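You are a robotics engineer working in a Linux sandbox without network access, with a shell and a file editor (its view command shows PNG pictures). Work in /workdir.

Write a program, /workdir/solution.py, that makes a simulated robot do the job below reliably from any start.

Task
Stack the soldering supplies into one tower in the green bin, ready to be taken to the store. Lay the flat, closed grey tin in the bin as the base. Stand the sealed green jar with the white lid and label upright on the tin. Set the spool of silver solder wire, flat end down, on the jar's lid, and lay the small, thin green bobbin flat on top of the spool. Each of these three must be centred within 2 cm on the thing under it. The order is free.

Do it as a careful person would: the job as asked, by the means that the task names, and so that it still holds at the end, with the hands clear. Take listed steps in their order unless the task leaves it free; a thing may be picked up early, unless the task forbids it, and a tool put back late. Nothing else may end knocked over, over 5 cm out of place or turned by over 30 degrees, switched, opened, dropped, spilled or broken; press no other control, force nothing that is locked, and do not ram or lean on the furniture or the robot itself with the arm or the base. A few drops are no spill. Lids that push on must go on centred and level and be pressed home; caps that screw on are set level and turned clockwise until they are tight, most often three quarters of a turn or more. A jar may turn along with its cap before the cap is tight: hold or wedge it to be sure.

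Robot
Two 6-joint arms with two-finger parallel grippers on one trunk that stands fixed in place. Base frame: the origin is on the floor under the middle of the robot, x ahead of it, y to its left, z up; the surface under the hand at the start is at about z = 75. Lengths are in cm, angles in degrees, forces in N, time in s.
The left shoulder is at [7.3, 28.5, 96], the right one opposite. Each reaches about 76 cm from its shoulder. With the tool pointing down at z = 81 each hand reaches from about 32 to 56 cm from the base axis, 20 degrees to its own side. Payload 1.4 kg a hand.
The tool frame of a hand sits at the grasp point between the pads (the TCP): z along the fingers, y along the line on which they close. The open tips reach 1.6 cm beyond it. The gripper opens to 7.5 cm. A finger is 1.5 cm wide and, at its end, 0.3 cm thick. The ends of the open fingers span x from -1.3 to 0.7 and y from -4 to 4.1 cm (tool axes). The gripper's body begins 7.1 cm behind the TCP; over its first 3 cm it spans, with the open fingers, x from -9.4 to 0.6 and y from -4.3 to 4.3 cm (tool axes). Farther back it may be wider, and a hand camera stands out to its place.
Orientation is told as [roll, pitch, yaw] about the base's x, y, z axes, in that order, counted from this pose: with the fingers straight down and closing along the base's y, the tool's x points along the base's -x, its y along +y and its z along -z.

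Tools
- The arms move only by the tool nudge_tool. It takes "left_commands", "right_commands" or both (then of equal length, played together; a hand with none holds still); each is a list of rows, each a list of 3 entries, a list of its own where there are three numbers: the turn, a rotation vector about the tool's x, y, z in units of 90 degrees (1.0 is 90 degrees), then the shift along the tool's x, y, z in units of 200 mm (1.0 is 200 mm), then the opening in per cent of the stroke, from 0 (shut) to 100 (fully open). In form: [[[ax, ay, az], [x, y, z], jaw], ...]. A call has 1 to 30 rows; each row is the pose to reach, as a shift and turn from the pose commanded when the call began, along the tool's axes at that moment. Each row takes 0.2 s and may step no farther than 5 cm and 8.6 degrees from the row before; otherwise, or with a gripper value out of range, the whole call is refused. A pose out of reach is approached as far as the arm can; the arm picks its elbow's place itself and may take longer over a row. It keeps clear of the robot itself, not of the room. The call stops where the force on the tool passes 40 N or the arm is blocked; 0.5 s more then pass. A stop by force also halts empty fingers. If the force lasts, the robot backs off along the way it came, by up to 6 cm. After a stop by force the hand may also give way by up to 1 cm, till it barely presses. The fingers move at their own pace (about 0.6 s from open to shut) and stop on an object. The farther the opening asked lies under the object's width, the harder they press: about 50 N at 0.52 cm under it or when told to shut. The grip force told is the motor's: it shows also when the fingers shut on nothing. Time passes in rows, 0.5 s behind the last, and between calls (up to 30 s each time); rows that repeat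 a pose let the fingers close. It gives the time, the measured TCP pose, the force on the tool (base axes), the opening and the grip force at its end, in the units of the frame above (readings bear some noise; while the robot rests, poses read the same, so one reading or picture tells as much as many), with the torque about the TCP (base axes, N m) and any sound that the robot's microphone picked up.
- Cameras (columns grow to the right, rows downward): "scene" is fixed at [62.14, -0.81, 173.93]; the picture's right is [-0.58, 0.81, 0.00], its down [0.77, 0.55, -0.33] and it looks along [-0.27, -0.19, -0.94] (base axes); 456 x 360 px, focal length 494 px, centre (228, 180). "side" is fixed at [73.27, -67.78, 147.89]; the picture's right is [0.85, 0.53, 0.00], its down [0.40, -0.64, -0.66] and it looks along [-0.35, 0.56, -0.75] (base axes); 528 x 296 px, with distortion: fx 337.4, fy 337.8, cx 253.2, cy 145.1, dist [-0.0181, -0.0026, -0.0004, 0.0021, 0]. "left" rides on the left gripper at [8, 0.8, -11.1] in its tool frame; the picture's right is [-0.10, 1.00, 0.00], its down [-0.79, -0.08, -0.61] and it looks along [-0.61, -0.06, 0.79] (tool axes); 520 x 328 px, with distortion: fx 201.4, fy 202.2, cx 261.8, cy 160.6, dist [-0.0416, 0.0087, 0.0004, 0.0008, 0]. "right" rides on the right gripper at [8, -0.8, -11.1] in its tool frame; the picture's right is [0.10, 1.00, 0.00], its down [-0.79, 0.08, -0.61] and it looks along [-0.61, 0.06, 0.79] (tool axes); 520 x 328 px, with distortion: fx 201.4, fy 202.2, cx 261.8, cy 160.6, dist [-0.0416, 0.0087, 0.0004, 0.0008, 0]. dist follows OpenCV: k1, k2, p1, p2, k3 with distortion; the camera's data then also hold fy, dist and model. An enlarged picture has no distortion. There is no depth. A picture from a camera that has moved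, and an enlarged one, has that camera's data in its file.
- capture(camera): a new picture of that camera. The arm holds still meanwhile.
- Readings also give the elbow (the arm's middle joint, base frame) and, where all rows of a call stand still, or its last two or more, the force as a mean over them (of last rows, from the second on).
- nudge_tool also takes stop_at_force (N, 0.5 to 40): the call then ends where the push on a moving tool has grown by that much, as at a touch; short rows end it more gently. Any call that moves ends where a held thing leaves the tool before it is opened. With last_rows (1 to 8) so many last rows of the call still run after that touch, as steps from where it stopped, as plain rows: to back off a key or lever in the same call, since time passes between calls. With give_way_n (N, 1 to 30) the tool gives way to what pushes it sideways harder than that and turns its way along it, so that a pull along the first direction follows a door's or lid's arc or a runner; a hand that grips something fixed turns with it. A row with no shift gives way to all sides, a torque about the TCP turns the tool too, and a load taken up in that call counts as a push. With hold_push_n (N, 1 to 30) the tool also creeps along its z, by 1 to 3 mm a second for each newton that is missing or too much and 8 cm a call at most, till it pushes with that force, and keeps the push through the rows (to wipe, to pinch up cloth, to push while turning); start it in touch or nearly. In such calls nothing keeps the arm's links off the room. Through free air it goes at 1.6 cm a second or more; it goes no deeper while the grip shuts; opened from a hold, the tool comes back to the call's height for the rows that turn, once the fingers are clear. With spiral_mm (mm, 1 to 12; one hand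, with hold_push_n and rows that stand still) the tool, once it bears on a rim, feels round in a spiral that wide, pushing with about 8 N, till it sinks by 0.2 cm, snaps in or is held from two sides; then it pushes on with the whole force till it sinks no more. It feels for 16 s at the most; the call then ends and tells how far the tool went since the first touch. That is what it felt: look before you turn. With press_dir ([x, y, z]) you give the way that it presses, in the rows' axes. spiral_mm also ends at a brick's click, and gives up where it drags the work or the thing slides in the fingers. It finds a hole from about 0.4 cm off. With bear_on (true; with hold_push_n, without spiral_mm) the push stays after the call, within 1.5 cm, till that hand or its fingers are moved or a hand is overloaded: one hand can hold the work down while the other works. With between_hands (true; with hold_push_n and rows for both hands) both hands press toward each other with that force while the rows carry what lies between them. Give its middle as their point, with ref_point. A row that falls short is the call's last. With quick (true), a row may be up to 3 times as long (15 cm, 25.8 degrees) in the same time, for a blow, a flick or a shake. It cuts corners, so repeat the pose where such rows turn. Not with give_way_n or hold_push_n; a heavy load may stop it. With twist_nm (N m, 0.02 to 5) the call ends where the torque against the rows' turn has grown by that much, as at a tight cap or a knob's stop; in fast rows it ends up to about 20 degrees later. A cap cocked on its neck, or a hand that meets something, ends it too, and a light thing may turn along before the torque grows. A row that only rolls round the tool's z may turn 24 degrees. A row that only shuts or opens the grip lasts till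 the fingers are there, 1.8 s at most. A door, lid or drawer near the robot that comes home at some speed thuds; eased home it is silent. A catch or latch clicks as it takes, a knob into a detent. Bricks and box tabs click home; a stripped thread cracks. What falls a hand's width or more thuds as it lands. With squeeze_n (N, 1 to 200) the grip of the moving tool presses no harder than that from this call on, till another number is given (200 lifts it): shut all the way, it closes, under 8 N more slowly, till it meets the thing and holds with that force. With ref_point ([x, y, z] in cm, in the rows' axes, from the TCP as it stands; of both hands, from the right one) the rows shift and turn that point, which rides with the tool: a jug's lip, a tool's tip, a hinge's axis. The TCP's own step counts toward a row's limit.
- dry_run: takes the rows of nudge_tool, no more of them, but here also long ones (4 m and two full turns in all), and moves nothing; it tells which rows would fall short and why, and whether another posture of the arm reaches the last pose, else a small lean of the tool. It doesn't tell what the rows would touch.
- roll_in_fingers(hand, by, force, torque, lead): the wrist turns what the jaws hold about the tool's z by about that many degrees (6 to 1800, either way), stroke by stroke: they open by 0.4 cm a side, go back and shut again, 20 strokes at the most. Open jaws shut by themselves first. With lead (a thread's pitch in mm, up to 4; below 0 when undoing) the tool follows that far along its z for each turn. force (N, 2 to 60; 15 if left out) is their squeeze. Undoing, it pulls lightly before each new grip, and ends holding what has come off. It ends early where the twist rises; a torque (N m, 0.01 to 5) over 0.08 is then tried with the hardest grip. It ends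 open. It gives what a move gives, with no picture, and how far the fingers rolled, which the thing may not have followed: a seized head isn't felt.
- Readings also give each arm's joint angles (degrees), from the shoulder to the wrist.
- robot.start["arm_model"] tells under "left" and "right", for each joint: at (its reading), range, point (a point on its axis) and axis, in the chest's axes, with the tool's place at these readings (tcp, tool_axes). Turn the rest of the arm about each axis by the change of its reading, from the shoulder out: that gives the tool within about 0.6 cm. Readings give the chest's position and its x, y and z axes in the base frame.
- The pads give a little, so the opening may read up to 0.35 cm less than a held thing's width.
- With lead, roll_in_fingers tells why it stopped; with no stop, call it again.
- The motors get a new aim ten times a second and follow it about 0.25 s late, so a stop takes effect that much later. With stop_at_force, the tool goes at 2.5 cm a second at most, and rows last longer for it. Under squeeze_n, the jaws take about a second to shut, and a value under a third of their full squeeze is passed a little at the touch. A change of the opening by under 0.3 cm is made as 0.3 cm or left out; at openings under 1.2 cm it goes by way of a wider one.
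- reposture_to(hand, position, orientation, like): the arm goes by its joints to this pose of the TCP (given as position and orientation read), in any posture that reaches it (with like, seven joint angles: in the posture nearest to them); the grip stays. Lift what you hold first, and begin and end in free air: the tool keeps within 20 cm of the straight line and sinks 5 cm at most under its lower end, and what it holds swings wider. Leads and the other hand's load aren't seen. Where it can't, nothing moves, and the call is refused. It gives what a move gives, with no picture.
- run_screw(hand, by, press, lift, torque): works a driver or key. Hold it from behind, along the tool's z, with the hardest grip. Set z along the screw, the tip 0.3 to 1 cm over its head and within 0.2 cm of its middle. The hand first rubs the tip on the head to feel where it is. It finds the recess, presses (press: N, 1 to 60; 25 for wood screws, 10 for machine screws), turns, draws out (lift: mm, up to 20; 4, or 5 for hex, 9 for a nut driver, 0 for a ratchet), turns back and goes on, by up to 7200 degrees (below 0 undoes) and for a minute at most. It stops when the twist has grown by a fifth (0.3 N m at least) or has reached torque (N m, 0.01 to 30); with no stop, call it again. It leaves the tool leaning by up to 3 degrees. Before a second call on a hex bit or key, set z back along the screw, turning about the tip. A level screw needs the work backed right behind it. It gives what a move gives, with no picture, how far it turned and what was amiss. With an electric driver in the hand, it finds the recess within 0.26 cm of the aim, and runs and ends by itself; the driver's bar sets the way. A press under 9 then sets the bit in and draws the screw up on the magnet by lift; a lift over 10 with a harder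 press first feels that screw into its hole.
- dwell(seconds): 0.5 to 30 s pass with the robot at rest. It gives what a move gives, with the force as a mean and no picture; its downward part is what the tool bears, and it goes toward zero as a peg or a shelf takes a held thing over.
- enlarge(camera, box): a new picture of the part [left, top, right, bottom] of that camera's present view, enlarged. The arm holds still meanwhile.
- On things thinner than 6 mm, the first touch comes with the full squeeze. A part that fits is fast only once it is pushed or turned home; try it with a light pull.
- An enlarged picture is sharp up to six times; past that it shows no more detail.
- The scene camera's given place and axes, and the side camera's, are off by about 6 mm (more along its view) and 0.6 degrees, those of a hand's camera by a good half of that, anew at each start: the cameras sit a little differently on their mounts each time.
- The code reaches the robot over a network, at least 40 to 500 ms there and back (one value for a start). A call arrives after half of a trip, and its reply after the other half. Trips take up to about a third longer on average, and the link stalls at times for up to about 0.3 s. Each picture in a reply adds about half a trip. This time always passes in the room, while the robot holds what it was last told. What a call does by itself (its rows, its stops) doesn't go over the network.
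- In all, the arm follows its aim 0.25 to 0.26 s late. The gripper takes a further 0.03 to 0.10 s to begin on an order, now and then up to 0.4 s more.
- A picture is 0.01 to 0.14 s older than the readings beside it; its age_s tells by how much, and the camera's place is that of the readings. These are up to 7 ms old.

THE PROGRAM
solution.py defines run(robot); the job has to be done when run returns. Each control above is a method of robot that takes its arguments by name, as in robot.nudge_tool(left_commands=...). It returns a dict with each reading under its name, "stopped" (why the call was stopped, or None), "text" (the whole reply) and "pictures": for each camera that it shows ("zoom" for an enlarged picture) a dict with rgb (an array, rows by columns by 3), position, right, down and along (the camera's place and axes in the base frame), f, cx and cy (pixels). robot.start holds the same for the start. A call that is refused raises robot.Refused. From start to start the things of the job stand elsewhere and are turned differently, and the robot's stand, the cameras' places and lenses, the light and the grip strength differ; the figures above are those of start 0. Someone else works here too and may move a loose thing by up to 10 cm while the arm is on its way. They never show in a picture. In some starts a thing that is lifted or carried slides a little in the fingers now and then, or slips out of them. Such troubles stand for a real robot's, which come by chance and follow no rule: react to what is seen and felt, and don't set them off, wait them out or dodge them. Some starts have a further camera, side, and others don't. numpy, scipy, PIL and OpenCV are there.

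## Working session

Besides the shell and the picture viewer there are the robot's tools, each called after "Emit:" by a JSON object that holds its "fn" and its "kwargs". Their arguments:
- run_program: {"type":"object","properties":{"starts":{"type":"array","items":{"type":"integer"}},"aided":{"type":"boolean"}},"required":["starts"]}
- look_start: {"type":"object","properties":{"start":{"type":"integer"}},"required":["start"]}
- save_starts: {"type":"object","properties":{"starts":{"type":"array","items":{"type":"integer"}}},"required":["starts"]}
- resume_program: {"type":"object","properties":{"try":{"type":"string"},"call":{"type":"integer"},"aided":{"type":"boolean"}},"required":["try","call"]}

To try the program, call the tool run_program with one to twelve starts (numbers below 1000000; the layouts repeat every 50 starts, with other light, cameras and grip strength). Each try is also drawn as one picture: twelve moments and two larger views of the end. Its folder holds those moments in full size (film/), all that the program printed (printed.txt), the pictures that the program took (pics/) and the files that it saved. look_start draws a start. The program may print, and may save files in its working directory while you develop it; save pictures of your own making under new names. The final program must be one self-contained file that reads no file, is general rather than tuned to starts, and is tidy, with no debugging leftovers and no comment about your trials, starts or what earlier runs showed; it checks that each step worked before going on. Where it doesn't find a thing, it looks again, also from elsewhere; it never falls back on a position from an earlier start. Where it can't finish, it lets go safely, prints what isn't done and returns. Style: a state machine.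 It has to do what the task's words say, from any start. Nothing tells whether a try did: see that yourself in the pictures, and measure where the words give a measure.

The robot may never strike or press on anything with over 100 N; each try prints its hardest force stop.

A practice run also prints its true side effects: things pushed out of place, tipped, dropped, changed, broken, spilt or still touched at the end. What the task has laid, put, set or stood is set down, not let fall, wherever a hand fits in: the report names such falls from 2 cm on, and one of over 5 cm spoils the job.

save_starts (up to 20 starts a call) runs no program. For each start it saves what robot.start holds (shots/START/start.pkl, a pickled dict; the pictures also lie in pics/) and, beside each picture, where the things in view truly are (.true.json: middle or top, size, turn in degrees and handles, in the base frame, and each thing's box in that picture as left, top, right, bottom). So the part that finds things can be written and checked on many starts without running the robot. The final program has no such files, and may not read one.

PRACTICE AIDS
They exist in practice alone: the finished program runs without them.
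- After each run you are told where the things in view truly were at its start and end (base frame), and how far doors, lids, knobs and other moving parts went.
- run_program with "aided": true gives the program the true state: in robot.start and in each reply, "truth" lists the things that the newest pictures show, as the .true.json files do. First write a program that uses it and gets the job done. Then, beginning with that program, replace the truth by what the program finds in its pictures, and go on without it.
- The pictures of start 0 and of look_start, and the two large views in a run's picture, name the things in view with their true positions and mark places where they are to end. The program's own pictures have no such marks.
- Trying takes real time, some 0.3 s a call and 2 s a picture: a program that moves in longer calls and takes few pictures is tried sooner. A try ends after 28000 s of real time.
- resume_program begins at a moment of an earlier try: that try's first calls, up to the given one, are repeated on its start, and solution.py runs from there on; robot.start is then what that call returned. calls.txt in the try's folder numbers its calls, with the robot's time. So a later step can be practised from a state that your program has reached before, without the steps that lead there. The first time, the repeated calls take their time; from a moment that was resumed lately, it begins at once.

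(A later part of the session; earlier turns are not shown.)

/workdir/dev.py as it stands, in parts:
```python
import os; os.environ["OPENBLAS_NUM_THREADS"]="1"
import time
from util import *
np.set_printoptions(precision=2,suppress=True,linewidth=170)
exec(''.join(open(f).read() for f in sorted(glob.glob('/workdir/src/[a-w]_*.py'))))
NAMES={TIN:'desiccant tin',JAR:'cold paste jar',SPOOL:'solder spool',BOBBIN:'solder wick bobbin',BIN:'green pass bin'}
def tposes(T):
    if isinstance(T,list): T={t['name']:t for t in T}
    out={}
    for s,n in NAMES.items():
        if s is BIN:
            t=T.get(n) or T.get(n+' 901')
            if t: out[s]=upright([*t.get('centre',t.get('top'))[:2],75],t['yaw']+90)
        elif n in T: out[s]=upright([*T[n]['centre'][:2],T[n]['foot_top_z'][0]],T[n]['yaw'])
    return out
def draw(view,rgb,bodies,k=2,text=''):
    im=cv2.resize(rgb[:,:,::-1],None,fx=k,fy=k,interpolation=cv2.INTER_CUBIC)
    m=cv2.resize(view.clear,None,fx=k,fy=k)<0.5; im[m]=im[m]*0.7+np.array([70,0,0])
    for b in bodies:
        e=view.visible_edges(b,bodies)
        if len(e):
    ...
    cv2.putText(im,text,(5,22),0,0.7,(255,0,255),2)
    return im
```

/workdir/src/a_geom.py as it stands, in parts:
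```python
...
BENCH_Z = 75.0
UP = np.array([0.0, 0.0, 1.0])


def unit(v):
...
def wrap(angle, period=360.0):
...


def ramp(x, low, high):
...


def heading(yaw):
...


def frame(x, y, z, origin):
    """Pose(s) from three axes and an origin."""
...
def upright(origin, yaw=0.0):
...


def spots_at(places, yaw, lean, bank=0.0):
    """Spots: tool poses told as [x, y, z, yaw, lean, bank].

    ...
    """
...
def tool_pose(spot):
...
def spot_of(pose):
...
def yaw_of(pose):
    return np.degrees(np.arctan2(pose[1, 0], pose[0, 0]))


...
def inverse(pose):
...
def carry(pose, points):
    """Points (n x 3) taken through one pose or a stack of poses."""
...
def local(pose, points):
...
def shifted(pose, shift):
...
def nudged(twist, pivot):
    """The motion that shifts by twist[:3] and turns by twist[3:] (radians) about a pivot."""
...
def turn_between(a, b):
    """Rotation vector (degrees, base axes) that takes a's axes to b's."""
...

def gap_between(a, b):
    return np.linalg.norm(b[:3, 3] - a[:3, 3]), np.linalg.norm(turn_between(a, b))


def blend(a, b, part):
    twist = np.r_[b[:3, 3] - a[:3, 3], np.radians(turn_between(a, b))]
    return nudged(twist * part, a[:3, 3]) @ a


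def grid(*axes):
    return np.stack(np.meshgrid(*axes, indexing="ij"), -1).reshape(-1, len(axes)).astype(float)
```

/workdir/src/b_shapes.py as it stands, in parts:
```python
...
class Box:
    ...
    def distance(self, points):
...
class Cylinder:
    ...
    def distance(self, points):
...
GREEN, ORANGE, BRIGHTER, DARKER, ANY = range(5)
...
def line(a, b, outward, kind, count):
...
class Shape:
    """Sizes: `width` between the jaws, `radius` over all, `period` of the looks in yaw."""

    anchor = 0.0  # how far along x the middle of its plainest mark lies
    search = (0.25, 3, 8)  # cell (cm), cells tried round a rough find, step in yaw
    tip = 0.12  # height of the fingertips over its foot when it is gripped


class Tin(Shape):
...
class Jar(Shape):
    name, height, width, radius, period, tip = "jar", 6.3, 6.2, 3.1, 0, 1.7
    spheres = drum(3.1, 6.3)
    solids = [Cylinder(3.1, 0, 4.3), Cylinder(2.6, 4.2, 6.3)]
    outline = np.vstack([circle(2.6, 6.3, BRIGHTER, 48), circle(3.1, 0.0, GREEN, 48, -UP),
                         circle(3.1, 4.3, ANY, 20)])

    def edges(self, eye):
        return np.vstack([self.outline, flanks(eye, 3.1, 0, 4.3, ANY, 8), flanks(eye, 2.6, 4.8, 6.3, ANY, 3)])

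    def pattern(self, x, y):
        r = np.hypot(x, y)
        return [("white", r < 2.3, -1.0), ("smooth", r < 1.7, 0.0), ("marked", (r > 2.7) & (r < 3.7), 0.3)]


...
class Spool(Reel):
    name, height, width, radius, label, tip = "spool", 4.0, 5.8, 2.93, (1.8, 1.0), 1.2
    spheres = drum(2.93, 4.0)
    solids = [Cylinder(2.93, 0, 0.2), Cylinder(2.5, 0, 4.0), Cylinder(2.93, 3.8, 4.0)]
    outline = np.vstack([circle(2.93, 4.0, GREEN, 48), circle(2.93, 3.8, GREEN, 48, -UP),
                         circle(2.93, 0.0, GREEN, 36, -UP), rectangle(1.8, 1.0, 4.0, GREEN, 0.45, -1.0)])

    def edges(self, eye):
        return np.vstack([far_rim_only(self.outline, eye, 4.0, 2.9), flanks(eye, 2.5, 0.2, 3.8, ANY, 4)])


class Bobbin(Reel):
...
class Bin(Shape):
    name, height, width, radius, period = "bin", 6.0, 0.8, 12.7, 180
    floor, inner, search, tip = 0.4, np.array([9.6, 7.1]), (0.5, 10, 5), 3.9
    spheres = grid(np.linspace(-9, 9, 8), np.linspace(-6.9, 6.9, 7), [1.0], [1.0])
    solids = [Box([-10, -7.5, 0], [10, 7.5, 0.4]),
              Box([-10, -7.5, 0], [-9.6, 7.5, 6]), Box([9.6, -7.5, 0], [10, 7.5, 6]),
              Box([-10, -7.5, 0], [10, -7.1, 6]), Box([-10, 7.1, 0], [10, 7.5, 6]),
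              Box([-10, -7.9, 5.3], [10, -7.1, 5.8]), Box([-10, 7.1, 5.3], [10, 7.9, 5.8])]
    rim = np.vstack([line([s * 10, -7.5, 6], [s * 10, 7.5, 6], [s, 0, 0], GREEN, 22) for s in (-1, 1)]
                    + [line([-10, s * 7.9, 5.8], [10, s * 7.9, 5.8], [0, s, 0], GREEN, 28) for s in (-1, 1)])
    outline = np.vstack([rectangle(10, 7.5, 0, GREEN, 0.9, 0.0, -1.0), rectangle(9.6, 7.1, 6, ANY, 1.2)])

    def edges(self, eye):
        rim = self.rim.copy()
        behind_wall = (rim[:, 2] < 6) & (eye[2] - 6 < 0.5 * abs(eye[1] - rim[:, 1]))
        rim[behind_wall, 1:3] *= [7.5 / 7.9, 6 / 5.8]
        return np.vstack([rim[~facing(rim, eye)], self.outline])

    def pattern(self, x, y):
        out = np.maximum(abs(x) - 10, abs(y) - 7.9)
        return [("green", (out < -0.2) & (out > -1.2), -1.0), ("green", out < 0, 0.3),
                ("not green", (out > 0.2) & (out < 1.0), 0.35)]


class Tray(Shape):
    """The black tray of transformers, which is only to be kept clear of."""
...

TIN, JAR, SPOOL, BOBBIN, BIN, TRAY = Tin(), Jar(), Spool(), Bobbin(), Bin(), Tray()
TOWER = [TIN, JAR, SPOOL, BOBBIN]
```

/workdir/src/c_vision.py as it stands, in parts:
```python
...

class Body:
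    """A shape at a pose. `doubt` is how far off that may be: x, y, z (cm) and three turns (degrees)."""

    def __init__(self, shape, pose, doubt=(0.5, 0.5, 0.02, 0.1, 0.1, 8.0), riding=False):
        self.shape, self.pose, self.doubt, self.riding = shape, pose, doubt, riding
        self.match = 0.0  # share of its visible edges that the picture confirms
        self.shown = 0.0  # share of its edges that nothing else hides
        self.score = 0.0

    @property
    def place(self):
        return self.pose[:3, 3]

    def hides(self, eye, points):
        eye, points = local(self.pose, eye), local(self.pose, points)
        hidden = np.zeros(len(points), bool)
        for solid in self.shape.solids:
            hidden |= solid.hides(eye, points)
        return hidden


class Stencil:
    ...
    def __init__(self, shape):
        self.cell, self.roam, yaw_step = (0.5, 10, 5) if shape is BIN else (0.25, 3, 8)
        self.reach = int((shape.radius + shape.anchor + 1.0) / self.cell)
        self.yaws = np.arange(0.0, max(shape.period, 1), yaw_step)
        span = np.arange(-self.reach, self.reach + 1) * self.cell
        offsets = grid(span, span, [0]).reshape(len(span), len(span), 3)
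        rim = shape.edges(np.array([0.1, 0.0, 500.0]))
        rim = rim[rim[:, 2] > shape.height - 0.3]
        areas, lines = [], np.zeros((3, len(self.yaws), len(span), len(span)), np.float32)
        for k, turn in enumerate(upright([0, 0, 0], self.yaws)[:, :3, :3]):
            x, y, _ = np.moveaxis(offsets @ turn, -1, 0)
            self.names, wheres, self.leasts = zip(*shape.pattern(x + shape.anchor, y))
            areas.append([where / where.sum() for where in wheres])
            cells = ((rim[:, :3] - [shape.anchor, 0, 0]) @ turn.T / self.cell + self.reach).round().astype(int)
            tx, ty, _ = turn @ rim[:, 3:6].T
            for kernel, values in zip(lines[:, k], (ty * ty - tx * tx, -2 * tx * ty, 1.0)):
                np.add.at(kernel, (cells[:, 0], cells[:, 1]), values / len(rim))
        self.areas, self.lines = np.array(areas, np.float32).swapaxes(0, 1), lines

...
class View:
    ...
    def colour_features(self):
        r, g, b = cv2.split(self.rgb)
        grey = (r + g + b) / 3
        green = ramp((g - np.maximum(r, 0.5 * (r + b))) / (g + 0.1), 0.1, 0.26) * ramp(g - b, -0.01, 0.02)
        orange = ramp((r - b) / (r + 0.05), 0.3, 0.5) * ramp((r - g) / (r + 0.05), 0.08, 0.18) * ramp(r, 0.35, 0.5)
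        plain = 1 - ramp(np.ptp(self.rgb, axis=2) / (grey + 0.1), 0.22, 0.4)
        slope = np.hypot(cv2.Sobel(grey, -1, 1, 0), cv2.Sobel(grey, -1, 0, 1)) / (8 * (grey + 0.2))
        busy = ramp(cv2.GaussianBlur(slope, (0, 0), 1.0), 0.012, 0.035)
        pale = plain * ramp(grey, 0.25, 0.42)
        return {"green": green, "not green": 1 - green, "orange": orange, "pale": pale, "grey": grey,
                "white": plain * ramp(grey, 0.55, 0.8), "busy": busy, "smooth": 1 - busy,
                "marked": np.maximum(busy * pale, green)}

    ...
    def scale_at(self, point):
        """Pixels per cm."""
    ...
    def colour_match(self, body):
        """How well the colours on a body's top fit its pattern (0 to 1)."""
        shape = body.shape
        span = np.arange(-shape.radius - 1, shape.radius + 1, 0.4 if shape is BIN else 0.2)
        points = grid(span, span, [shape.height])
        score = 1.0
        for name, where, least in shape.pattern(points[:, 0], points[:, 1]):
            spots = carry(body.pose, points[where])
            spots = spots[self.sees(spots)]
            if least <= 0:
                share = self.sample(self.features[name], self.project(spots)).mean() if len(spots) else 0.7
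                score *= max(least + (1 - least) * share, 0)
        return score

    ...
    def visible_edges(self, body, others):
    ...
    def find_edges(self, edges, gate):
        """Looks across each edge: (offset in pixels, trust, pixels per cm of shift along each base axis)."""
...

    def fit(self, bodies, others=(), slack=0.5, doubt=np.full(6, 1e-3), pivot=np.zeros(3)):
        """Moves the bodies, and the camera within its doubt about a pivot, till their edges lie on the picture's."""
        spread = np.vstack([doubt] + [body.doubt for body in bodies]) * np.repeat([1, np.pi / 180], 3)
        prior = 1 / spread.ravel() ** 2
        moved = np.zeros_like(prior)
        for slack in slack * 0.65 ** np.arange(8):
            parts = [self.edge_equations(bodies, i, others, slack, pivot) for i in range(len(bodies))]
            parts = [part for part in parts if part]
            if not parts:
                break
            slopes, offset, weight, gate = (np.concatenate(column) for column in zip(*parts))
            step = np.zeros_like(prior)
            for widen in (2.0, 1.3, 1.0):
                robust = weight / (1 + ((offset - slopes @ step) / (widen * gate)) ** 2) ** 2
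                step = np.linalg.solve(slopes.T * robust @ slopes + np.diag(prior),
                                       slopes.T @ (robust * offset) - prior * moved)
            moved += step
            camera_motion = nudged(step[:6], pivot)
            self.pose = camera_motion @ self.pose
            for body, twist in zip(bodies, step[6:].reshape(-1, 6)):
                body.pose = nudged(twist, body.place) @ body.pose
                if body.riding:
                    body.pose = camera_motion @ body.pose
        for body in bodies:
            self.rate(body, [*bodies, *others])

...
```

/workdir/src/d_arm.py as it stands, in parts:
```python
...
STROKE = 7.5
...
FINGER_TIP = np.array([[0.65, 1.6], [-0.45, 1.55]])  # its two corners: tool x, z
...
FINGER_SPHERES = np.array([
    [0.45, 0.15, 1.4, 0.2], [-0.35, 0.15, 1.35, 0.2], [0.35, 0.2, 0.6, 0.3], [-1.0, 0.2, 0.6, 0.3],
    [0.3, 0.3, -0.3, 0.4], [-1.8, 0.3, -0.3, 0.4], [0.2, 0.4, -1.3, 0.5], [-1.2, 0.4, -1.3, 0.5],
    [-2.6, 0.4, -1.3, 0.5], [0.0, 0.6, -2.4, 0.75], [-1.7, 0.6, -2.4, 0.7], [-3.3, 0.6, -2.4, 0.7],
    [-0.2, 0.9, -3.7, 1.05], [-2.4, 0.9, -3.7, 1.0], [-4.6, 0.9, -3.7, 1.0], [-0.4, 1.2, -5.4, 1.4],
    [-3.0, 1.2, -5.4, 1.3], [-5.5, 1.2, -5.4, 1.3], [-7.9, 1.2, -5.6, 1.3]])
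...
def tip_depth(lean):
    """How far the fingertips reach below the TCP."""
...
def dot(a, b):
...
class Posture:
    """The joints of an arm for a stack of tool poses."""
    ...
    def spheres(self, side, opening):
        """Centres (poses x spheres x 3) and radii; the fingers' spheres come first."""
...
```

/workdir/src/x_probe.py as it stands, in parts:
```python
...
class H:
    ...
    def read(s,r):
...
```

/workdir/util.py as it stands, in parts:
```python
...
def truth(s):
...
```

```bash
cd /workdir && python3 - <<'EOF'
s=open('src/b_shapes.py').read()
s=s.replace('''    solids = [Box([-10, -7.5, 0], [10, 7.5, 0.4]),
              Box([-10, -7.5, 0], [-9.6, 7.5, 6])''','''    solids = [Box([-10, -7.5, 0], [-9.6, 7.5, 6])''')
s=s.replace('''    tip = 0.12  # height of the fingertips over its foot when it is gripped
''','''    tip = 0.0  # height of the fingertips over its foot when it is gripped
    sag = 0.2  # how far its weight draws the arm down
''')
s=s.replace('name, height, width, radius, period, tip = "jar", 6.3, 6.2, 3.1, 0, 1.7','name, height, width, radius, period, tip, sag = "jar", 6.3, 6.2, 3.1, 0, 1.7, 1.0')
s=s.replace('name, height, width, radius, label, tip = "spool", 4.0, 5.8, 2.93, (1.8, 1.0), 1.2','name, height, width, radius, label, tip, sag = "spool", 4.0, 5.8, 2.93, (1.8, 1.0), 1.2, 0.5')
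s=s.replace('''TIN, JAR, SPOOL, BOBBIN, BIN, TRAY = Tin(), Jar(), Spool(), Bobbin(), Bin(), Tray()''','''class Fingers(Shape):
    """The open fingers as their own camera sees them, in the tool's frame."""

    solids = []
    backs = np.array([[0.62, 4.15, 0.3], [0.62, 4.28, -0.4], [0.62, 4.52, -1.5], [0.62, 4.9, -2.42],
                      [0.62, 5.38, -3.46], [0.62, 5.77, -4.4]])
    pads = np.array([[-0.62, 3.75, 1.39], [-1.69, 3.75, 0.33], [-2.4, 3.75, -0.36], [-3.62, 3.75, -1.9]])
    ends = np.array([[0.55, 3.75, 1.6], [-0.45, 3.75, 1.55]])

    def edges(self, eye):
        return np.vstack([line(a * [1, side, 1], b * [1, side, 1], [0, side * outward, 0], DARKER, 6)
                          for chain, outward in ((self.backs, 1), (self.pads, -1), (self.ends, -1))
                          for a, b in zip(chain, chain[1:]) for side in (-1, 1)])


TIN, JAR, SPOOL, BOBBIN, BIN, TRAY, FINGERS = Tin(), Jar(), Spool(), Bobbin(), Bin(), Tray(), Fingers()''')
open('src/b_shapes.py','w').write(s)

s=open('src/c_vision.py').read()
a=s.index('class Body');b=s.index('    @property\n    def place')
s=s[:a]+'''class Body:
    """A shape at a pose, as it is known or as a picture shows it."""

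    def __init__(self, shape, pose, doubt=1.0):
        self.shape, self.pose = shape, pose
        self.doubt = doubt  # how far off its place may be
        self.shown = 0.0  # share of its edges that nothing else hides
        self.match = 0.0  # share of those that the picture confirms
        self.weight, self.pull = np.zeros((6, 6)), np.zeros(6)  # what these tell of a small motion of it

'''+s[b:]
s=s.replace('(0.5, 10, 5) if shape is BIN else (0.25, 3, 8)','shape.search')
s=s.replace('''"marked": np.maximum(busy * pale, green)}''','''"marked": np.maximum(busy * pale, green), "dark": (1 - green) * (1 - ramp(grey, 0.3, 0.5)),
                "yellow": ramp((np.minimum(r, g) - b) / (r + 0.1), 0.25, 0.45) * (1 - green)}''')
s=s.replace("0.4 if shape is BIN else 0.2)","0.8 * shape.search[0])")
a=s.index('    def fit(')
s=s[:a]+'''    def fit(self, shape, pose, doubt, others=(), slack=0.5):
        """The shape, moved from a pose within a doubt (three cm, three degrees) onto the picture's edges."""
        body = Body(shape, pose)
        prior = 1 / (np.asarray(doubt) * TWIST_UNITS) ** 2
        moved = np.zeros(6)
        for slack in slack * 0.65 ** np.arange(8):
            edges = self.visible_edges(body, others)
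            if len(edges) < 12:
                body.match = 0.0
                break
            scale = self.scale_at(edges[:, :3].mean(0))
            gate = max(slack * scale, 0.9 + 0.04 * scale)
            offset, trust, slope = self.find_edges(edges, gate)
            slopes = np.hstack([slope, np.cross(edges[:, :3] - body.place, slope)])
            miss = offset
            for widen in (2.0, 1.3, 1.0):
                weighted = slopes.T * trust / (gate + miss ** 2 / (widen ** 2 * gate)) ** 2
                step = np.linalg.solve(weighted @ slopes + np.diag(prior), weighted @ offset - prior * moved)
                miss = offset - slopes @ step
            moved += step
            body.pose = nudged(step, body.place) @ body.pose
            body.match = np.mean((abs(miss) < 1.4 * gate) * ramp(trust, 0.05, 0.25))
            independent = min(0.5, 25 / len(edges))
            body.weight, body.pull = independent * weighted @ slopes, independent * weighted @ miss
        return body
'''
open('src/c_vision.py','w').write(s)
s=open('src/a_geom.py').read()
s=s.replace('''UP = np.array([0.0, 0.0, 1.0])
''','''UP = np.array([0.0, 0.0, 1.0])
TWIST_UNITS = np.repeat([1.0, np.pi / 180], 3)
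''')
s=s.replace('''def gap_between(a, b):
    return np.linalg.norm(b[:3, 3] - a[:3, 3]), np.linalg.norm(turn_between(a, b))


def blend(a, b, part):
    twist = np.r_[b[:3, 3] - a[:3, 3], np.radians(turn_between(a, b))]
    return nudged(twist * part, a[:3, 3]) @ a
''','''def gap_between(a, b):
    return np.linalg.norm(b[:3, 3] - a[:3, 3]), np.linalg.norm(turn_between(a, b))


def twist_between(a, b):
    return np.r_[b[:3, 3] - a[:3, 3], np.radians(turn_between(a, b))]


def twisted(pose, twist):
    return nudged(twist, pose[:3, 3]) @ pose
''')
open('src/a_geom.py','w').write(s)
EOF
cat > src/e_plan.py <<'EOF'


# ---------------------------------------------------------------------------
# Planning
# ---------------------------------------------------------------------------

SHELF_SETBACK, SHELF_HEIGHTS, BENCH_DEPTH = 40.3, (101.8, 105.3), 68.0
LEANS = np.array([-10, 0, 8, 15, 20, 25, 30, 34, 38, 41, 44, 47, 50])
BIN_PLAY = 3.6  # the bin may stay this far from where it stood
RAKE_RUN_UP = 1.3  # the fingertips come down this far beside an edge that they are to push
SPOT_WEIGHTS = np.array([1, 1, 1, 0.15, 0.3, 0.3])


class Furniture:
    """The shelf over the back of the bench, the wall behind it, and the robot's own platform and mast."""

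    def __init__(self, front):
        self.front = front
        self.solids = [Box([front + SHELF_SETBACK, -150, SHELF_HEIGHTS[0]], [200, 150, SHELF_HEIGHTS[1]]),
                       Box([front + SHELF_SETBACK + 7, -150, SHELF_HEIGHTS[1]], [200, 150, 120]),
                       Box([front + BENCH_DEPTH, -150, 0], [200, 150, 150]),
                       Box([-9, -44.5, 78], [15.5, 44.5, 86.5]), Box([-10, -5, 80], [1, 5, 170])]


class Purpose(enum.Enum):
    STACK = "set it on the tower"
    RELAY = "put it down at a better place"
    RAKE = "push it to where it can be gripped"
    SLIDE = "slide it along the bench"


@dataclasses.dataclass
class Move:
    """A hand takes a thing, which lies at `origin`, at one spot and leaves it, at `target`, at another."""

    cost: float
    purpose: Purpose
    hand: object
    shape: Shape
    take: np.ndarray
    leave: np.ndarray
    origin: np.ndarray
    target: np.ndarray


def cheapest(moves):
    return min((move for move in moves if move and np.isfinite(move.cost)), key=lambda move: move.cost, default=None)


def displaced(spots, shift):
    return spots + np.concatenate([shift, np.zeros_like(shift)], -1)


def opening_for(shape):
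    return min(STROKE, shape.width + 2.2)


def tower_z(level):
    return BENCH_Z + BIN.floor + sum(shape.height for shape in TOWER[:level])


def lift_over(shape, foot_z):
    """How far a hand must rise from a thing to be clear of it, and to bring it over the bin's rim."""
    over_rim = BENCH_Z + BIN.height + 1.5 - foot_z if foot_z > BENCH_Z + 0.2 else 0.0
    return max(shape.height - shape.tip + 1.0, over_rim)


def gap_to(body, centres, radii):
    """Least distance from each row of spheres to a body (no more than 6 cm is told)."""
    offsets = centres - body.place
    near = (offsets[..., 2] - radii < body.shape.height + 8.5) & (
        np.hypot(offsets[..., 0], offsets[..., 1]) - radii < body.shape.radius + 6)
    points = offsets[near] @ body.pose[:3, :3]
    gaps = np.full(near.shape, 20.0)
    gaps[near] = np.min([solid.distance(points) for solid in body.shape.solids], axis=0)
    return np.minimum((gaps - radii).min(-1), 6.0)


def grip_spots(hand, shape, poses, turns=np.arange(-105, 106, 15)):
    """Spots at which a thing can be gripped (its poses x ways to hold it x yaws), and a cost for each way."""
    places = poses[:, :3, 3]
    if shape is TIN:
        ways, yaws = grid(LEANS, [0, 1.5, 3.0]), yaw_of(poses)[:, None] + [0, 180]
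    else:
        ways, yaws = grid(LEANS, [0]), hand.bearing(places)[:, None] + np.asarray(turns)
    lean, offset = ways[:, 0, None], ways[:, 1, None]
    ahead = offset + (0.3 if shape.tip > 1 else 0.1 + 0.85 * np.sin(np.radians(lean)))
    tcp = places[:, None, None] - ahead[..., None] * heading(yaws[:, None])
    tcp = tcp + (shape.tip + tip_depth(lean))[..., None] * UP
    return spots_at(tcp, yaws[:, None], lean), (offset / 2) ** 2


def pushed(body, contacts, shifts):
    """Where a flat thing gets to when it is pushed at each contact by each shift: steps x pushes poses."""
    yaw, arm = np.full(len(contacts), yaw_of(body.pose)), local(body.pose, contacts)
    track = []
    for part in np.arange(1, 5) / 4:
        lever = arm[:, :1] * heading(yaw) + arm[:, 1:2] * heading(yaw + 90)
        yaw = yaw + np.degrees(np.cross(lever, shifts / 4)[:, 2] / (body.shape.radius ** 2 + dot(arm, arm)))
        lever = arm[:, :1] * heading(yaw) + arm[:, 1:2] * heading(yaw + 90)
        track.append(upright(contacts + part * shifts - lever, yaw))
    return np.array(track)


class Layout:
    """The bench as it is, or as it would be, and what the hands can do in it."""

    def __init__(self, hands, furniture, things):
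        self.hands, self.furniture, self.things = hands, furniture, things

    def without(self, *shapes):
        return Layout(self.hands, self.furniture, {s: b for s, b in self.things.items() if s not in shapes})

    def after(self, shape, target):
        """The layout once a thing has gone to a target, with all that is in it."""
        motion = target @ inverse(self.things[shape].pose)
        changed = {s: Body(s, motion @ b.pose) for s, b in self.things.items()
                   if s is shape or (shape is BIN and self.in_bin(b.place))}
        return Layout(self.hands, self.furniture, self.things | changed)

    def in_bin(self, place):
        return BIN in self.things and (abs(local(self.things[BIN].pose, place)[:2]) < BIN.inner).all()

    def under(self, place):
        return [s for s, b in self.things.items()
                if s in TOWER and b.place[2] + s.height < place[2] + 0.5 and np.hypot(*(b.place - place)[:2]) < 3]

    def room_round(self, shape, poses):
        """Distance from a thing at each pose to the nearest other thing."""
        centres = carry(poses, shape.spheres[:, :3])
        gaps = [gap_to(body, centres, shape.spheres[:, 3]) for body in self.without(shape).things.values()]
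        return np.min([np.full(centres.shape[:-2], 6.0)] + gaps, axis=0)

    def slack(self, hand, spots, opening, touching=()):
        """What each spot has to spare (cm) in reach and in distance from everything about."""
        poses = tool_pose(spots)
        slack = 1.5 * Posture(hand.base, poses).spare
        within = slack > -1
        if not within.any():
            return slack
        centres, radii = Posture(hand.base, poses[within]).spheres(hand.side, opening)
        rest = slice(2 * len(FINGER_SPHERES), None)
        radii[rest] += 0.4
        gaps = [slack[within], 2 * (centres[:, rest, 2] - radii[rest] - BENCH_Z).min(1)]
        gaps += [(solid.distance(centres[:, rest]) - radii[rest]).min(1) - 0.3 for solid in self.furniture.solids]
        for shape, body in self.things.items():
            part = rest if shape in touching else slice(None)
            gaps.append(gap_to(body, centres[:, part], radii[part]) + (0.6 if shape in touching else -0.15))
        slack[within] = np.min(gaps, axis=0)
        return slack

    def strain(self, hand, spots, shifts, opening, touching=()):
        """The cost of using each spot at all the given shifts from it; endless where one is not possible."""
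        slack = np.full(len(spots), 9.0)
        for shift in shifts:
            alive = slack > 0
            slack[alive] = np.minimum(slack[alive], self.slack(hand, displaced(spots, shift)[alive], opening, touching))
        roll = Posture(hand.base, tool_pose(spots)).roll
        cost = ((spots[:, 4] - 20) / 22) ** 2 + (roll / 65) ** 2 + 1.5 * np.maximum(2.0 - slack, 0) ** 2
        return np.where(slack > 0, cost + (0.4 if hand.parked else 0.0), np.inf)

    # -- taking and leaving ---------------------------------------------------

    def grip_strain(self, hand, shape, spots, place):
        lift = lift_over(shape, place[2])
        shifts = [part * lift * UP for part in ((0, 1, 0.5) if lift > 3 else (0, 1))]
        return self.without(shape).strain(hand, spots, shifts, opening_for(shape), self.under(place))

    def grips(self, hand, shape, poses, **options):
        """For each pose of a thing and each way to hold it: the best spot's cost, and that spot."""
        spots, cost = grip_spots(hand, shape, poses, **options)
        cost = cost + self.grip_strain(hand, shape, spots.reshape(-1, 6), poses[0, :3, 3]).reshape(spots.shape[:3])
        return cost.min(2), np.take_along_axis(spots, cost.argmin(2)[..., None, None], 2)[:, :, 0]

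    def transfer(self, purpose, shape, targets, extra, **options):
        """The best way to take a thing from where it is to one of the targets, each of which has an extra cost."""
        moves, origin = [], self.things[shape].pose
        for hand in self.hands:
            take_cost, take = self.grips(hand, shape, origin[None])
            if np.isfinite(take_cost).any() and len(targets):
                leave_cost, leave = self.grips(hand, shape, targets, **options)
                cost = take_cost + leave_cost + extra[:, None]
                i, way = np.unravel_index(cost.argmin(), cost.shape)
                moves.append(Move(cost[i, way], purpose, hand, shape, take[0, way], leave[i, way], origin, targets[i]))
        return cheapest(moves)

    def leaving_spot(self, move):
        """The spot that sets the load, as it now sits in the fingers, level on its target; or None."""
        hand, place = move.hand, move.target[:3, 3]
        turn, tilt = grid([0, -5, 5] if move.shape is TIN else [0, -12, 12, -24, 24], np.arange(-21, 22, 1.5)).T
        spots = spots_at(np.zeros(3), move.leave[3] + turn, spot_of(inverse(hand.grip))[4] + tilt)
        spots[:, :3] = place - (tool_pose(spots) @ hand.grip)[:, :3, 3]
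        for margin in (0.0, 0.7):
            cost = self.grip_strain(hand, move.shape, displaced(spots, margin * UP), place)
            cost += (tilt / 2.5) ** 2 + (turn / turn.max()) ** 2
            if np.isfinite(cost).any():
                return spots[cost.argmin()]
        return None

    # -- the tower's site -----------------------------------------------------

    def building_cost(self, places, level):
        """The cost of setting down everything from a level up, for a tower at each place."""
        bare = self.without(*TOWER)
        total = np.zeros(len(places))
        for level in range(level, len(TOWER)):
            poses = upright(np.column_stack([places[:, :2], np.full(len(places), tower_z(level))]))
            costs = [bare.grips(hand, TOWER[level], poses, turns=[-30, 0, 30])[0] for hand in self.hands]
            total += np.min(costs, (0, 2))
        return total

    def targets(self, level):
        """Poses at which the thing of a level may be left, and what each costs for the rest of the tower."""
        if level:
            return upright([*self.things[TOWER[level - 1]].place[:2], tower_z(level)])[None], np.zeros(1)
        offsets, yaws = grid([-3.4, -1.7, 0], [-2.2, 0, 2.2], [BIN.floor]), np.arange(-60.0, 61, 10)
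        poses = upright(offsets[:, None], yaws)
        corners = carry(poses, grid([-5, 5], [-2.75, 2.75], [0]))
        room = (BIN.inner - abs(corners[..., :2])).min((2, 3))
        later = self.building_cost(carry(self.things[BIN].pose, offsets), 1) + 0.08 * dot(offsets, offsets)
        cost = later[:, None] + 2.5 * np.maximum(1.8 - room, 0) ** 2
        usable = (room > 0.7) & np.isfinite(cost)
        return self.things[BIN].pose @ poses[usable], cost[usable]

    def leaving_costs(self, level):
        """For each hand and each way to hold the thing of a level, the cost of building on from there."""
        targets, later = self.targets(level)
        if not len(targets):
            return np.full((len(self.hands), 1), np.inf)
        return np.array([(self.grips(hand, TOWER[level], targets)[0] + later[:, None]).min(0) for hand in self.hands])

    def stack(self, level):
        targets, later = self.targets(level)
        return self.transfer(Purpose.STACK, TOWER[level], targets, later - min(later, default=0))

    def site_cost(self, level):
        if level:
            return self.building_cost(self.things[TOWER[level - 1]].place[None], level)[0]
        return self.without(*TOWER).leaving_costs(0).min()

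    def bin_shift(self, level, home):
        """Where to slide the bin so that the tower is within easy reach; None if it is well where it is."""
        best_cost, best = self.site_cost(level) - (12 if level else 7), None
        pose = self.things[BIN].pose
        for pull, aside in [(3.0, 0), (2.6, 1.5), (2.6, -1.5), *grid([6, 9, 12, 15], [0, 3, -3])]:
            shift = np.array([-pull, aside, 0.0])
            cost = 0.25 * np.linalg.norm(shift) + (5 if np.linalg.norm(pose[:3, 3] + shift - home) > BIN_PLAY else 0)
            if cost < best_cost and pose[0, 3] - pull - 12 > self.furniture.front and self.without(*TOWER).slide(shift):
                cost += 1.5 * len(self.in_bins_way(shift)) + self.after(BIN, shifted(pose, shift)).site_cost(level)
                if cost < best_cost:
                    best_cost, best = cost, shift
        return best

    def in_bins_way(self, shift):
        track = np.array([shifted(self.things[BIN].pose, part * shift) for part in (0.25, 0.5, 0.75, 1)])
        centres = carry(track, BIN.spheres[:, :3])
        return [s for s in TOWER if s in self.things and not self.in_bin(self.things[s].place)
                and gap_to(self.things[s], centres, BIN.spheres[:, 3]).min() < 1.0]

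    def slide(self, shift):
        """The best way to slide the bin by one of its long walls."""
        pose, opening = self.things[BIN].pose, opening_for(BIN)
        x, y, turn, lean = grid([-7.8, -6.5, -4, 0, 4, 6.5, 7.8], [-7.5, 7.5], [0, 180], np.arange(0, 61, 4)).T
        spots = spots_at(carry(pose, np.column_stack([x, y, BIN.tip + tip_depth(lean)])), yaw_of(pose) + turn, lean)
        target, lift, moves = shifted(pose, shift), lift_over(BIN, BENCH_Z) * UP, []
        for hand in self.hands:
            cost = sum(self.after(BIN, shifted(pose, way)).strain(hand, spots, [way, way + lift], opening, [BIN])
                       for way in (0 * shift, shift / 2, shift))
            centres, radii = Posture(hand.base, tool_pose(spots)).spheres(hand.side, opening)
            cost[gap_to(self.things[BIN], centres, radii) < 0.5] = np.inf
            take = spots[cost.argmin()]
            moves.append(Move(cost.min(), Purpose.SLIDE, hand, BIN, take, displaced(take, shift), pose, target))
        return cheapest(moves)

    # -- moves that only prepare another --------------------------------------

    def relay(self, shape, keep_free=(), onward=None):
        """The best way to put a thing on a free part of the bench; `onward` holds its leaving costs, if known."""
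        front, here, site = self.furniture.front, self.things[shape].place, self.things[BIN].place
        places = grid(np.arange(max(front + shape.radius + 3, 28), 58, 4), np.arange(-36, 37, 4), [BENCH_Z])
        for middle in [site, *keep_free]:
            places = places[(abs(places - middle)[:, :2] > [shape.radius + 14, shape.radius + 11]).any(1)]
        if onward is None:
            onward = np.array([[0.3 * np.linalg.norm(site - hand.base)] for hand in self.hands])
            onward -= onward.min()
        builder, onward = min(zip(self.hands, onward), key=lambda pair: pair[1].min())
        turns = [-50, -25, 0, 25, 50] if shape is TIN else [0]
        poses = upright(places[:, None], builder.bearing(places)[:, None] + turns).reshape(-1, 4, 4)
        room, places = self.room_round(shape, poses), poses[:, :3, 3]
        way, reach = np.linalg.norm(places - here, axis=1), np.hypot(*(places - builder.base).T[:2])
        cost = 0.06 * way + 0.3 * (6 - room) ** 2 + 0.3 * np.maximum(abs(reach - 48) - 10, 0)
        some = [i for i in np.argsort(cost) if room[i] > 2 and way[i] > 3][:40 * len(turns)]
        if not some:
            return None
        onward = (self.grips(builder, shape, poses[some], turns=[-30, 0, 30])[0] + onward).min(1)
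        return self.transfer(Purpose.RELAY, shape, poses[some], cost[some] + onward, turns=[-40, 0, 40])

    def ease(self, shape, poses):
        """The most slack that any grip has on a thing at each pose, up to what is ample."""
        best = []
        for hand in self.hands:
            spots = grip_spots(hand, shape, poses)[0][:, 4::6]
            slack = self.without(shape).slack(hand, spots.reshape(-1, 6), opening_for(shape))
            best.append(slack.reshape(len(poses), -1).max(1))
        return np.minimum(np.max(best, axis=0), 3.5)

    def rake(self):
        """The best way to push or hook the tin, with shut fingers, toward where it can be gripped."""
        tin = self.things[TIN]
        rim = np.vstack([grid([-3.8, -2, 0, 2, 3.8], [s * 2.75], [0], [s * 90], [-25, 0, 25], [2.5, 5, 8])
                         for s in (-1, 1)]
                        + [grid([s * 5], [-1.4, 1.4], [0], [90 - s * 90], [-25, 0, 25], [2.5, 5, 8]) for s in (-1, 1)])
        contacts, outward = carry(tin.pose, rim[:, :3]), yaw_of(tin.pose) + rim[:, 3]
        ways, lengths = -heading(outward + rim[:, 4]), rim[:, 5:]
        track = pushed(tin, contacts, ways * lengths)
        room, room_now = self.room_round(TIN, track).min(0), self.room_round(TIN, tin.pose[None])[0]
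        slant = abs(wrap(yaw_of(track[-1]) - yaw_of(tin.pose)) - rim[:, 4])
        gain = self.ease(TIN, track[-1]) - self.ease(TIN, tin.pose[None])
        usable = (room > min(1.0, room_now)) & (slant < 36) & (gain > 0.7) & (track[-1, :, 0, 3] > self.furniture.front + 8)
        stances = np.vstack([grid([-30, 0, 30], [10, 25, 40], [0])]
                            + [grid(side * np.array([70, 90, 105]), [0], -side * np.array([40, 52, 60, 65]))
                               for side in (-1, 1)])
        i, k = grid(np.flatnonzero(usable), range(len(stances))).astype(int).T
        shifts, moves = (ways * (lengths + RAKE_RUN_UP))[i], []
        for hand in self.hands if usable.any() else []:
            tips = (contacts - RAKE_RUN_UP * ways)[i] + 0.6 * UP
            spots = spots_at(tips, hand.bearing(tin.place) + stances[k, 0], stances[k, 1], stances[k, 2])
            spots[:, :3] -= FINGER_TIP[0, 1] * tool_pose(spots)[:, :3, 2]
            cost = self.strain(hand, spots, [0 * UP, 2.5 * UP, shifts / 2, shifts], 0.0, [TIN])
            cost += (0.25 * lengths[:, 0] + (slant / 25) ** 2 - 1.2 * gain)[i] + (spots[:, 5] / 55) ** 4
            n = cost.argmin()
            moves.append(Move(cost[n], Purpose.RAKE, hand, TIN, spots[n], displaced(spots[n], shifts[n]),
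                              tin.pose, track[-1, i[n]]))
        return cheapest(moves)

    def prepare_site(self, level, home):
        """The next step in bringing the bin within reach, if that is needed."""
        shift = self.bin_shift(level, home)
        if shift is None:
            return None
        blockers = self.in_bins_way(shift)
        move = None if blockers else self.slide(shift)
        if not move and not blockers:
            blockers = [s for s in TOWER[level:] if s in self.things and self.without(s).slide(shift)]
        return move or cheapest(self.relay(s, [self.things[BIN].place + shift]) for s in blockers)

    def next_move(self, level):
        """What to do next toward setting down the thing of a level; None if nothing helps."""
        shape = TOWER[level]
        direct = self.stack(level)
        if direct and direct.cost < 7:
            return direct
        best = cheapest([direct, self.relay(shape, onward=self.leaving_costs(level) - self.least_later(level) + 1)])
        options = [best]
        for other in (s for s in TOWER[level + 1:] if s in self.things):
            rest = self.without(other)
            freed = rest.stack(level) or (None if best else rest.relay(shape, onward=rest.leaving_costs(level)))
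            if freed and (not best or freed.cost < best.cost - 3.5):
                move = self.relay(other, [self.things[shape].place, self.things[BIN].place - [8, 0, 0]])
                options.append(move and dataclasses.replace(move, cost=freed.cost + 2 + 0.5 * move.cost))
        best = cheapest(options)
        if shape is TIN and (not best or self.ease(TIN, self.things[TIN].pose[None])[0] < 0.5 and best.shape is TIN):
            return self.rake() or best
        return best

    def least_later(self, level):
        return min(self.targets(level)[1], default=0)

    # -- ways through the air -------------------------------------------------

    def flight_slack(self, hand, spots):
        """Slack at each spot with the load and the other arm counted in, and the height of the lowest part."""
        poses = tool_pose(spots)
        layout = self.without(hand.load)
        slack = layout.slack(hand, spots, hand.opening)
        centres, radii = Posture(hand.base, poses).spheres(hand.side, hand.opening)
        lowest = (centres[..., 2] - radii).min(1)
        if hand.load:
            load = carry(poses @ hand.grip, hand.load.spheres[:, :3])
            slack = np.minimum(slack, layout.room_round(hand.load, poses @ hand.grip))
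            lowest = np.minimum(lowest, (load[..., 2] - hand.load.spheres[:, 3]).min(1))
        other = next(h for h in self.hands if h is not hand)
        parts, sizes = other.spheres()
        big, bigger = radii > 1.35, sizes > 1.35
        apart = cdist(centres[:, big].reshape(-1, 3), parts[bigger]) - sizes[bigger]
        apart = (apart.min(1).reshape(len(spots), -1) - radii[big]).min(1) - 2.5
        return np.min([slack, apart, lowest - BENCH_Z], axis=0), lowest

    def route(self, hand, goal):
        """Spots that lead a hand to a goal, well clear of everything and, where it can be, above it; or None."""
        start = spot_of(hand.pose)
        nodes = [start, goal]
        for end in (start, goal):
            away = -heading(np.array([end[3], hand.bearing(end[:3])]))
            nodes += [displaced(end, lift * UP) for lift in (2, 4, 6, 9, 12, 15)]
            nodes += [displaced(end, lift * UP + back * way)
                      for lift, back, way in itertools.product([0, 3, 6, 9, 13], [5, 11], away)]
        random = np.random.default_rng(0)
        between = start + random.uniform(0, 1, (160, 1)) * (goal - start)
        between += random.normal(0, 1, between.shape) * [7, 7, 0, 20, 8, 0] - [3, 0, 0, 0, 0, 0]
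        between[:, 2] = random.uniform(83, 97, len(between))
        nodes = np.vstack([nodes, between])
        slack, _ = self.flight_slack(hand, nodes)
        start_slack, goal_slack = slack[:2]
        nodes = nodes[(slack > 0.3) | (np.arange(len(nodes)) < 2)][:110]
        length = cdist(nodes * SPOT_WEIGHTS, nodes * SPOT_WEIGHTS) + 1e-3

        def toll(slack, lowest):
            return 1 + 0.8 * np.maximum(3 - slack, 0) ** 2 + 0.5 * np.clip(BENCH_Z + 8 - lowest, 0, 3)

        def true_cost(i, j):
            spots = np.linspace(nodes[i], nodes[j], int(length[i, j] / 0.8) + 2)
            slack, lowest = self.flight_slack(hand, spots)
            from_start, from_goal = cdist(nodes[:2] * SPOT_WEIGHTS, spots * SPOT_WEIGHTS)
            least = np.minimum(start_slack + 0.15 * from_start, goal_slack + 0.15 * from_goal) - 0.5
            return np.inf if (slack < np.minimum(least, 0.3)).any() else 3 + length[i, j] * toll(slack, lowest).mean()

        node_toll = np.minimum(toll(*self.flight_slack(hand, nodes)), 4)
        cost = 3 + length * (0.8 + 0.25 * (node_toll[:, None] + node_toll))
        checked = np.zeros(cost.shape, bool)
        for _ in range(700):
            total, before = dijkstra(cost, indices=1, return_predecessors=True)
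            if not np.isfinite(total[0]):
                break
            path = [0]
            while path[-1] != 1:
                path.append(before[path[-1]])
            fresh = [(i, j) for i, j in zip(path, path[1:]) if not checked[i, j]]
            if not fresh:
                return nodes[path[1:]]
            for i, j in fresh:
                cost[i, j] = cost[j, i] = true_cost(i, j)
                checked[i, j] = checked[j, i] = True
            cost[~checked] *= 1.003
        return None

    def vantage(self, hand, spot, lift):
        """A spot about so far above another and, if need be, behind it, from which its hand can look there."""
        lift = max(lift, BENCH_Z + JAR.height + 2.0 - (spot[2] - tip_depth(spot[4])))
        more, back, lean = grid([-3, 0, 2, 4], [1, 4, 7, 10, 14, 18], [0, -8, -16, 8]).T
        places = spot[:3] + (lift + more[:, None]) * UP - back[:, None] * heading(hand.bearing(spot[:3]))
        spots = spots_at(places, spot[3], spot[4] + lean, spot[5])
        slack, lowest = self.flight_slack(hand, spots)
        cost = 0.3 * back + 0.3 * abs(more) + 0.15 * abs(lean) + np.maximum(3 - slack, 0) ** 2
        return spots[(cost + 1.2 * np.maximum(BENCH_Z + JAR.height + 1.5 - lowest, 0)).argmin()]
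EOF
sed -i 's/return np.degrees(np.arctan2(pose\[1, 0\], pose\[0, 0\]))/return np.degrees(np.arctan2(pose[..., 1, 0], pose[..., 0, 0]))/' src/a_geom.py
cat > t_plan.py <<'EOF'
from dev import *
import sys
E=pickle.load(open('edge.pkl','rb'))
class FH:
    parked=False
    def __init__(s,n): s.name=n;s.side=1 if n=='left' else -1;s.base=np.array([6,30.*s.side,96]);s.load=None;s.opening=7.5
    def bearing(s,p): d=p-s.base;return np.degrees(np.arctan2(d[...,1],d[...,0]))
def layout(s):
    P=tposes(truth(s));th={k:Body(k,p) for k,p in P.items()};th[TRAY]=Body(TRAY,upright(th[BIN].place+[-5,35,0],-83))
    return Layout([FH('left'),FH('right')],Furniture(round(E[s][0]/5)*5),th)
def sim(L):
    home=L.things[BIN].place.copy();level=0;out=[]
    for _ in range(14):
        th=L.things
        if level==4:
            d=home-th[BIN].place
            if np.linalg.norm(d)>BIN_PLAY: m=L.slide(d*(1-2.5/np.linalg.norm(d)));out.append('back %s l%d c%.0f'%(m.hand.name[0],m.take[4],m.cost) if m else 'NOBACK')
            break
        m=L.prepare_site(level,home) or L.next_move(level)
        if not m: out.append('FAIL');break
        d=m.target[:3,3]-th[m.shape].place
        out.append('%s%s %s l%d%s c%.0f'%('' if m.purpose is Purpose.STACK else m.purpose.name+'(%d,%d) '%(d[0],d[1]),m.shape.name[:3],m.hand.name[0],m.take[4],' b%d'%m.take[5] if m.take[5] else '',m.cost))
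        L=L.after(m.shape,m.target);level+=m.purpose is Purpose.STACK
    return out
def one(s):
    t=time.time();out=sim(layout(s));return '%d %.0fs '%(s,time.time()-t)+'|'.join(out)
if __name__=='__main__':
  import multiprocessing as mp
  for o in mp.Pool(2).imap(one,list(map(int,sys.argv[1:])) or range(50)): print(o,flush=True)
EOF
python3 t_plan.py
```

```text
0 0s tin r l20 c3|jar r l20 c0|spo r l20 c0|bob r l34 c2
1 4s RAKE(-2,3) tin r l0 b52 c3|RELAY(-8,1) jar l l20 c15|tin r l50 c12|jar l l41 c2|spo l l44 c3|bob l l44 c2
2 0s tin r l20 c3|jar r l20 c0|spo r l20 c0|bob r l20 c0
3 8s RELAY(0,5) spo l l20 c0|RELAY(-16,1) jar l l20 c1|SLIDE(-15,0) bin l l44 c5|RELAY(-23,5) tin r l44 c8|tin l l25 c2|jar l l25 c0|spo l l25 c0|bob r l38 c2|back l l36 c2
4 1s RELAY(-8,0) tin r l47 c15|tin r l25 c3|jar r l25 c0|spo r l25 c0|bob r l25 c0
5 10s RELAY(-19,1) jar l l25 c1|SLIDE(-12,3) bin r l56 c9|RAKE(-3,-4) tin r l0 b-60 c-8|RAKE(0,-2) tin r l0 b-52 c3|RAKE(-4,-4) tin r l0 b60 c9|RAKE(-6,2) tin r l0 b52 c3|tin r l47 c7|jar l l34 c1|spo l l34 c1|bob l l34 c1|back l l48 c5
6 1s RELAY(-4,-2) tin r l30 c4|tin l l20 c1|jar l l20 c0|spo l l20 c0|bob l l20 c0
7 0s tin r l30 c6|jar l l20 c0|spo l l25 c0|bob l l25 c0
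8 2s RELAY(-8,2) tin r l41 c8|tin l l25 c2|jar l l20 c0|spo l l20 c1|bob l l20 c0
9 2s RELAY(-4,7) tin r l20 c5|tin l l25 c3|jar l l30 c0|spo l l30 c0|bob l l25 c0
10 1s tin r l25 c3|jar l l25 c0|spo l l30 c0|bob l l30 c0
11 1s tin l l20 c3|jar l l20 c0|spo l l20 c0|bob l l20 c0
12 0s tin l l20 c2|jar l l20 c0|spo l l20 c1|bob l l20 c0
13 8s RELAY(-2,12) spo l l25 c1|RELAY(-16,2) jar r l20 c1|SLIDE(-15,3) bin r l40 c3|tin r l30 c3|jar l l25 c0|spo l l25 c0|bob l l30 c1|back l l32 c2
14 2s RELAY(-22,-3) tin l l44 c8|tin l l20 c1|jar l l20 c0|spo l l20 c0|bob l l20 c0
15 0s tin r l20 c2|jar r l20 c0|spo r l20 c0|bob r l20 c0
16 1s RELAY(-24,0) tin r l30 c6|tin l l25 c3|jar l l30 c0|spo l l30 c0|bob l l30 c0
17 3s RAKE(-4,1) tin r l0 b-40 c-1|RELAY(-23,-11) tin r l41 c8|tin l l20 c1|jar l l20 c0|spo l l20 c0|bob l l20 c0
18 1s RELAY(-10,1) tin r l47 c8|tin l l20 c2|jar l l20 c0|spo l l20 c1|bob l l20 c0
19 13s RELAY(4,7) spo l l20 c1|RELAY(-14,-3) jar r l25 c1|SLIDE(-15,0) bin r l56 c11|RAKE(-6,4) tin r l0 b52 c1|RELAY(-14,-8) tin r l50 c18|tin r l25 c2|jar r l30 c0|spo l l30 c0|bob r l30 c1|back l l52 c7
20 0s tin r l20 c2|jar r l25 c0|spo r l25 c0|bob r l30 c0
21 1s RELAY(-20,0) tin r l47 c10|tin r l25 c3|jar r l30 c0|spo r l30 c0|bob r l30 c0
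22 1s RELAY(-10,-1) tin r l47 c12|tin l l25 c2|jar l l25 c0|spo l l25 c0|bob l l25 c0
23 0s tin r l25 c4|jar r l25 c0|spo r l25 c0|bob r l25 c0
24 0s tin r l34 c6|jar r l20 c0|spo r l25 c0|bob r l25 c1
25 2s RELAY(-5,-1) tin l l34 c9|tin l l20 c1|jar l l20 c0|spo l l25 c0|bob l l20 c0
26 0s tin l l30 c4|jar l l25 c0|spo l l25 c0|bob l l25 c0
27 2s RELAY(-3,4) tin r l20 c3|tin l l20 c1|jar l l20 c0|spo l l20 c0|bob l l20 c0
28 2s RELAY(-14,-1) tin r l47 c9|tin l l20 c2|jar l l20 c0|spo l l20 c0|bob l l20 c0
29 7s SLIDE(-3,0) bin l l36 c2|RELAY(-23,19) tin r l30 c12|RELAY(-10,13) jar l l20 c8|RELAY(4,0) tin l l20 c6|tin l l38 c4|jar l l41 c2|spo l l41 c2|bob l l41 c2
30 2s RELAY(-1,5) tin r l20 c4|tin l l20 c1|jar l l20 c0|spo l l20 c0|bob l l20 c0
31 11s RAKE(-5,0) tin r l0 b60 c-19|RAKE(-1,1) tin r l0 b52 c-1|RAKE(-3,3) tin r l0 b52 c3|RELAY(-9,1) jar l l20 c23|RELAY(-18,1) tin r l47 c14|tin l l41 c6|jar l l47 c3|spo l l50 c5|bob l l47 c5
32 0s tin l l20 c3|jar l l20 c0|spo l l20 c0|bob l l20 c0
33 9s RELAY(-16,2) jar r l20 c1|SLIDE(-15,3) bin l l44 c4|RAKE(-1,-1) tin r l0 b-40 c-2|RELAY(-28,5) tin r l47 c11|tin l l25 c2|jar l l25 c0|spo l l30 c0|bob l l30 c0|back l l36 c2
34 1s RELAY(-20,0) tin r l47 c8|tin l l20 c2|jar l l25 c0|spo l l25 c0|bob l l25 c2
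35 6s RELAY(-14,-2) jar r l34 c2|SLIDE(-15,-3) bin r l56 c8|RAKE(-1,1) tin r l0 b52 c1|RELAY(-8,0) jar l l20 c11|tin r l47 c9|jar r l38 c1|spo l l47 c3|bob r l41 c2|back r l48 c6
36 0s tin l l20 c3|jar l l20 c0|spo l l20 c1|bob l l20 c0
37 6s RELAY(-16,0) jar l l30 c1|SLIDE(-15,3) bin l l56 c10|RAKE(-4,1) tin r l0 b52 c-6|RELAY(-20,-5) tin r l41 c8|tin l l30 c3|jar l l30 c0|spo l l34 c2|bob l l34 c1|back l l48 c6
38 1s RELAY(-9,-7) tin r l34 c5|tin l l20 c2|jar l l20 c0|spo l l20 c0|bob l l20 c0
39 0s tin r l25 c5|jar r l30 c0|spo r l34 c1|bob r l34 c1
40 0s tin l l25 c3|jar l l25 c0|spo l l25 c0|bob l l25 c0
41 0s tin r l34 c5|jar l l20 c0|spo l l25 c0|bob l l34 c1
42 0s tin r l20 c6|jar r l25 c0|spo r l25 c0|bob r l25 c0
43 1s tin r l20 c1|jar l l20 c0|spo r l25 c0|bob l l20 c0
44 2s RELAY(-6,-1) tin r l20 c3|tin l l20 c1|jar l l20 c0|spo l l20 c0|bob l l20 c0
45 2s RELAY(-2,4) tin r l34 c4|tin l l20 c2|jar l l20 c0|spo l l20 c0|bob l l20 c0
46 1s RELAY(-11,-1) tin r l50 c12|tin r l20 c1|jar r l20 c0|spo r l20 c0|bob r l20 c1
47 2s RELAY(-3,1) tin r l25 c4|tin l l20 c2|jar l l20 c0|spo l l20 c0|bob l l20 c0
48 1s RELAY(-19,5) tin r l20 c6|tin l l25 c2|jar l l25 c0|spo l l30 c0|bob l l30 c0
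49 2s RELAY(-16,-1) tin r l20 c4|tin l l20 c2|jar l l20 c0|spo l l20 c0|bob l l20 c0
```

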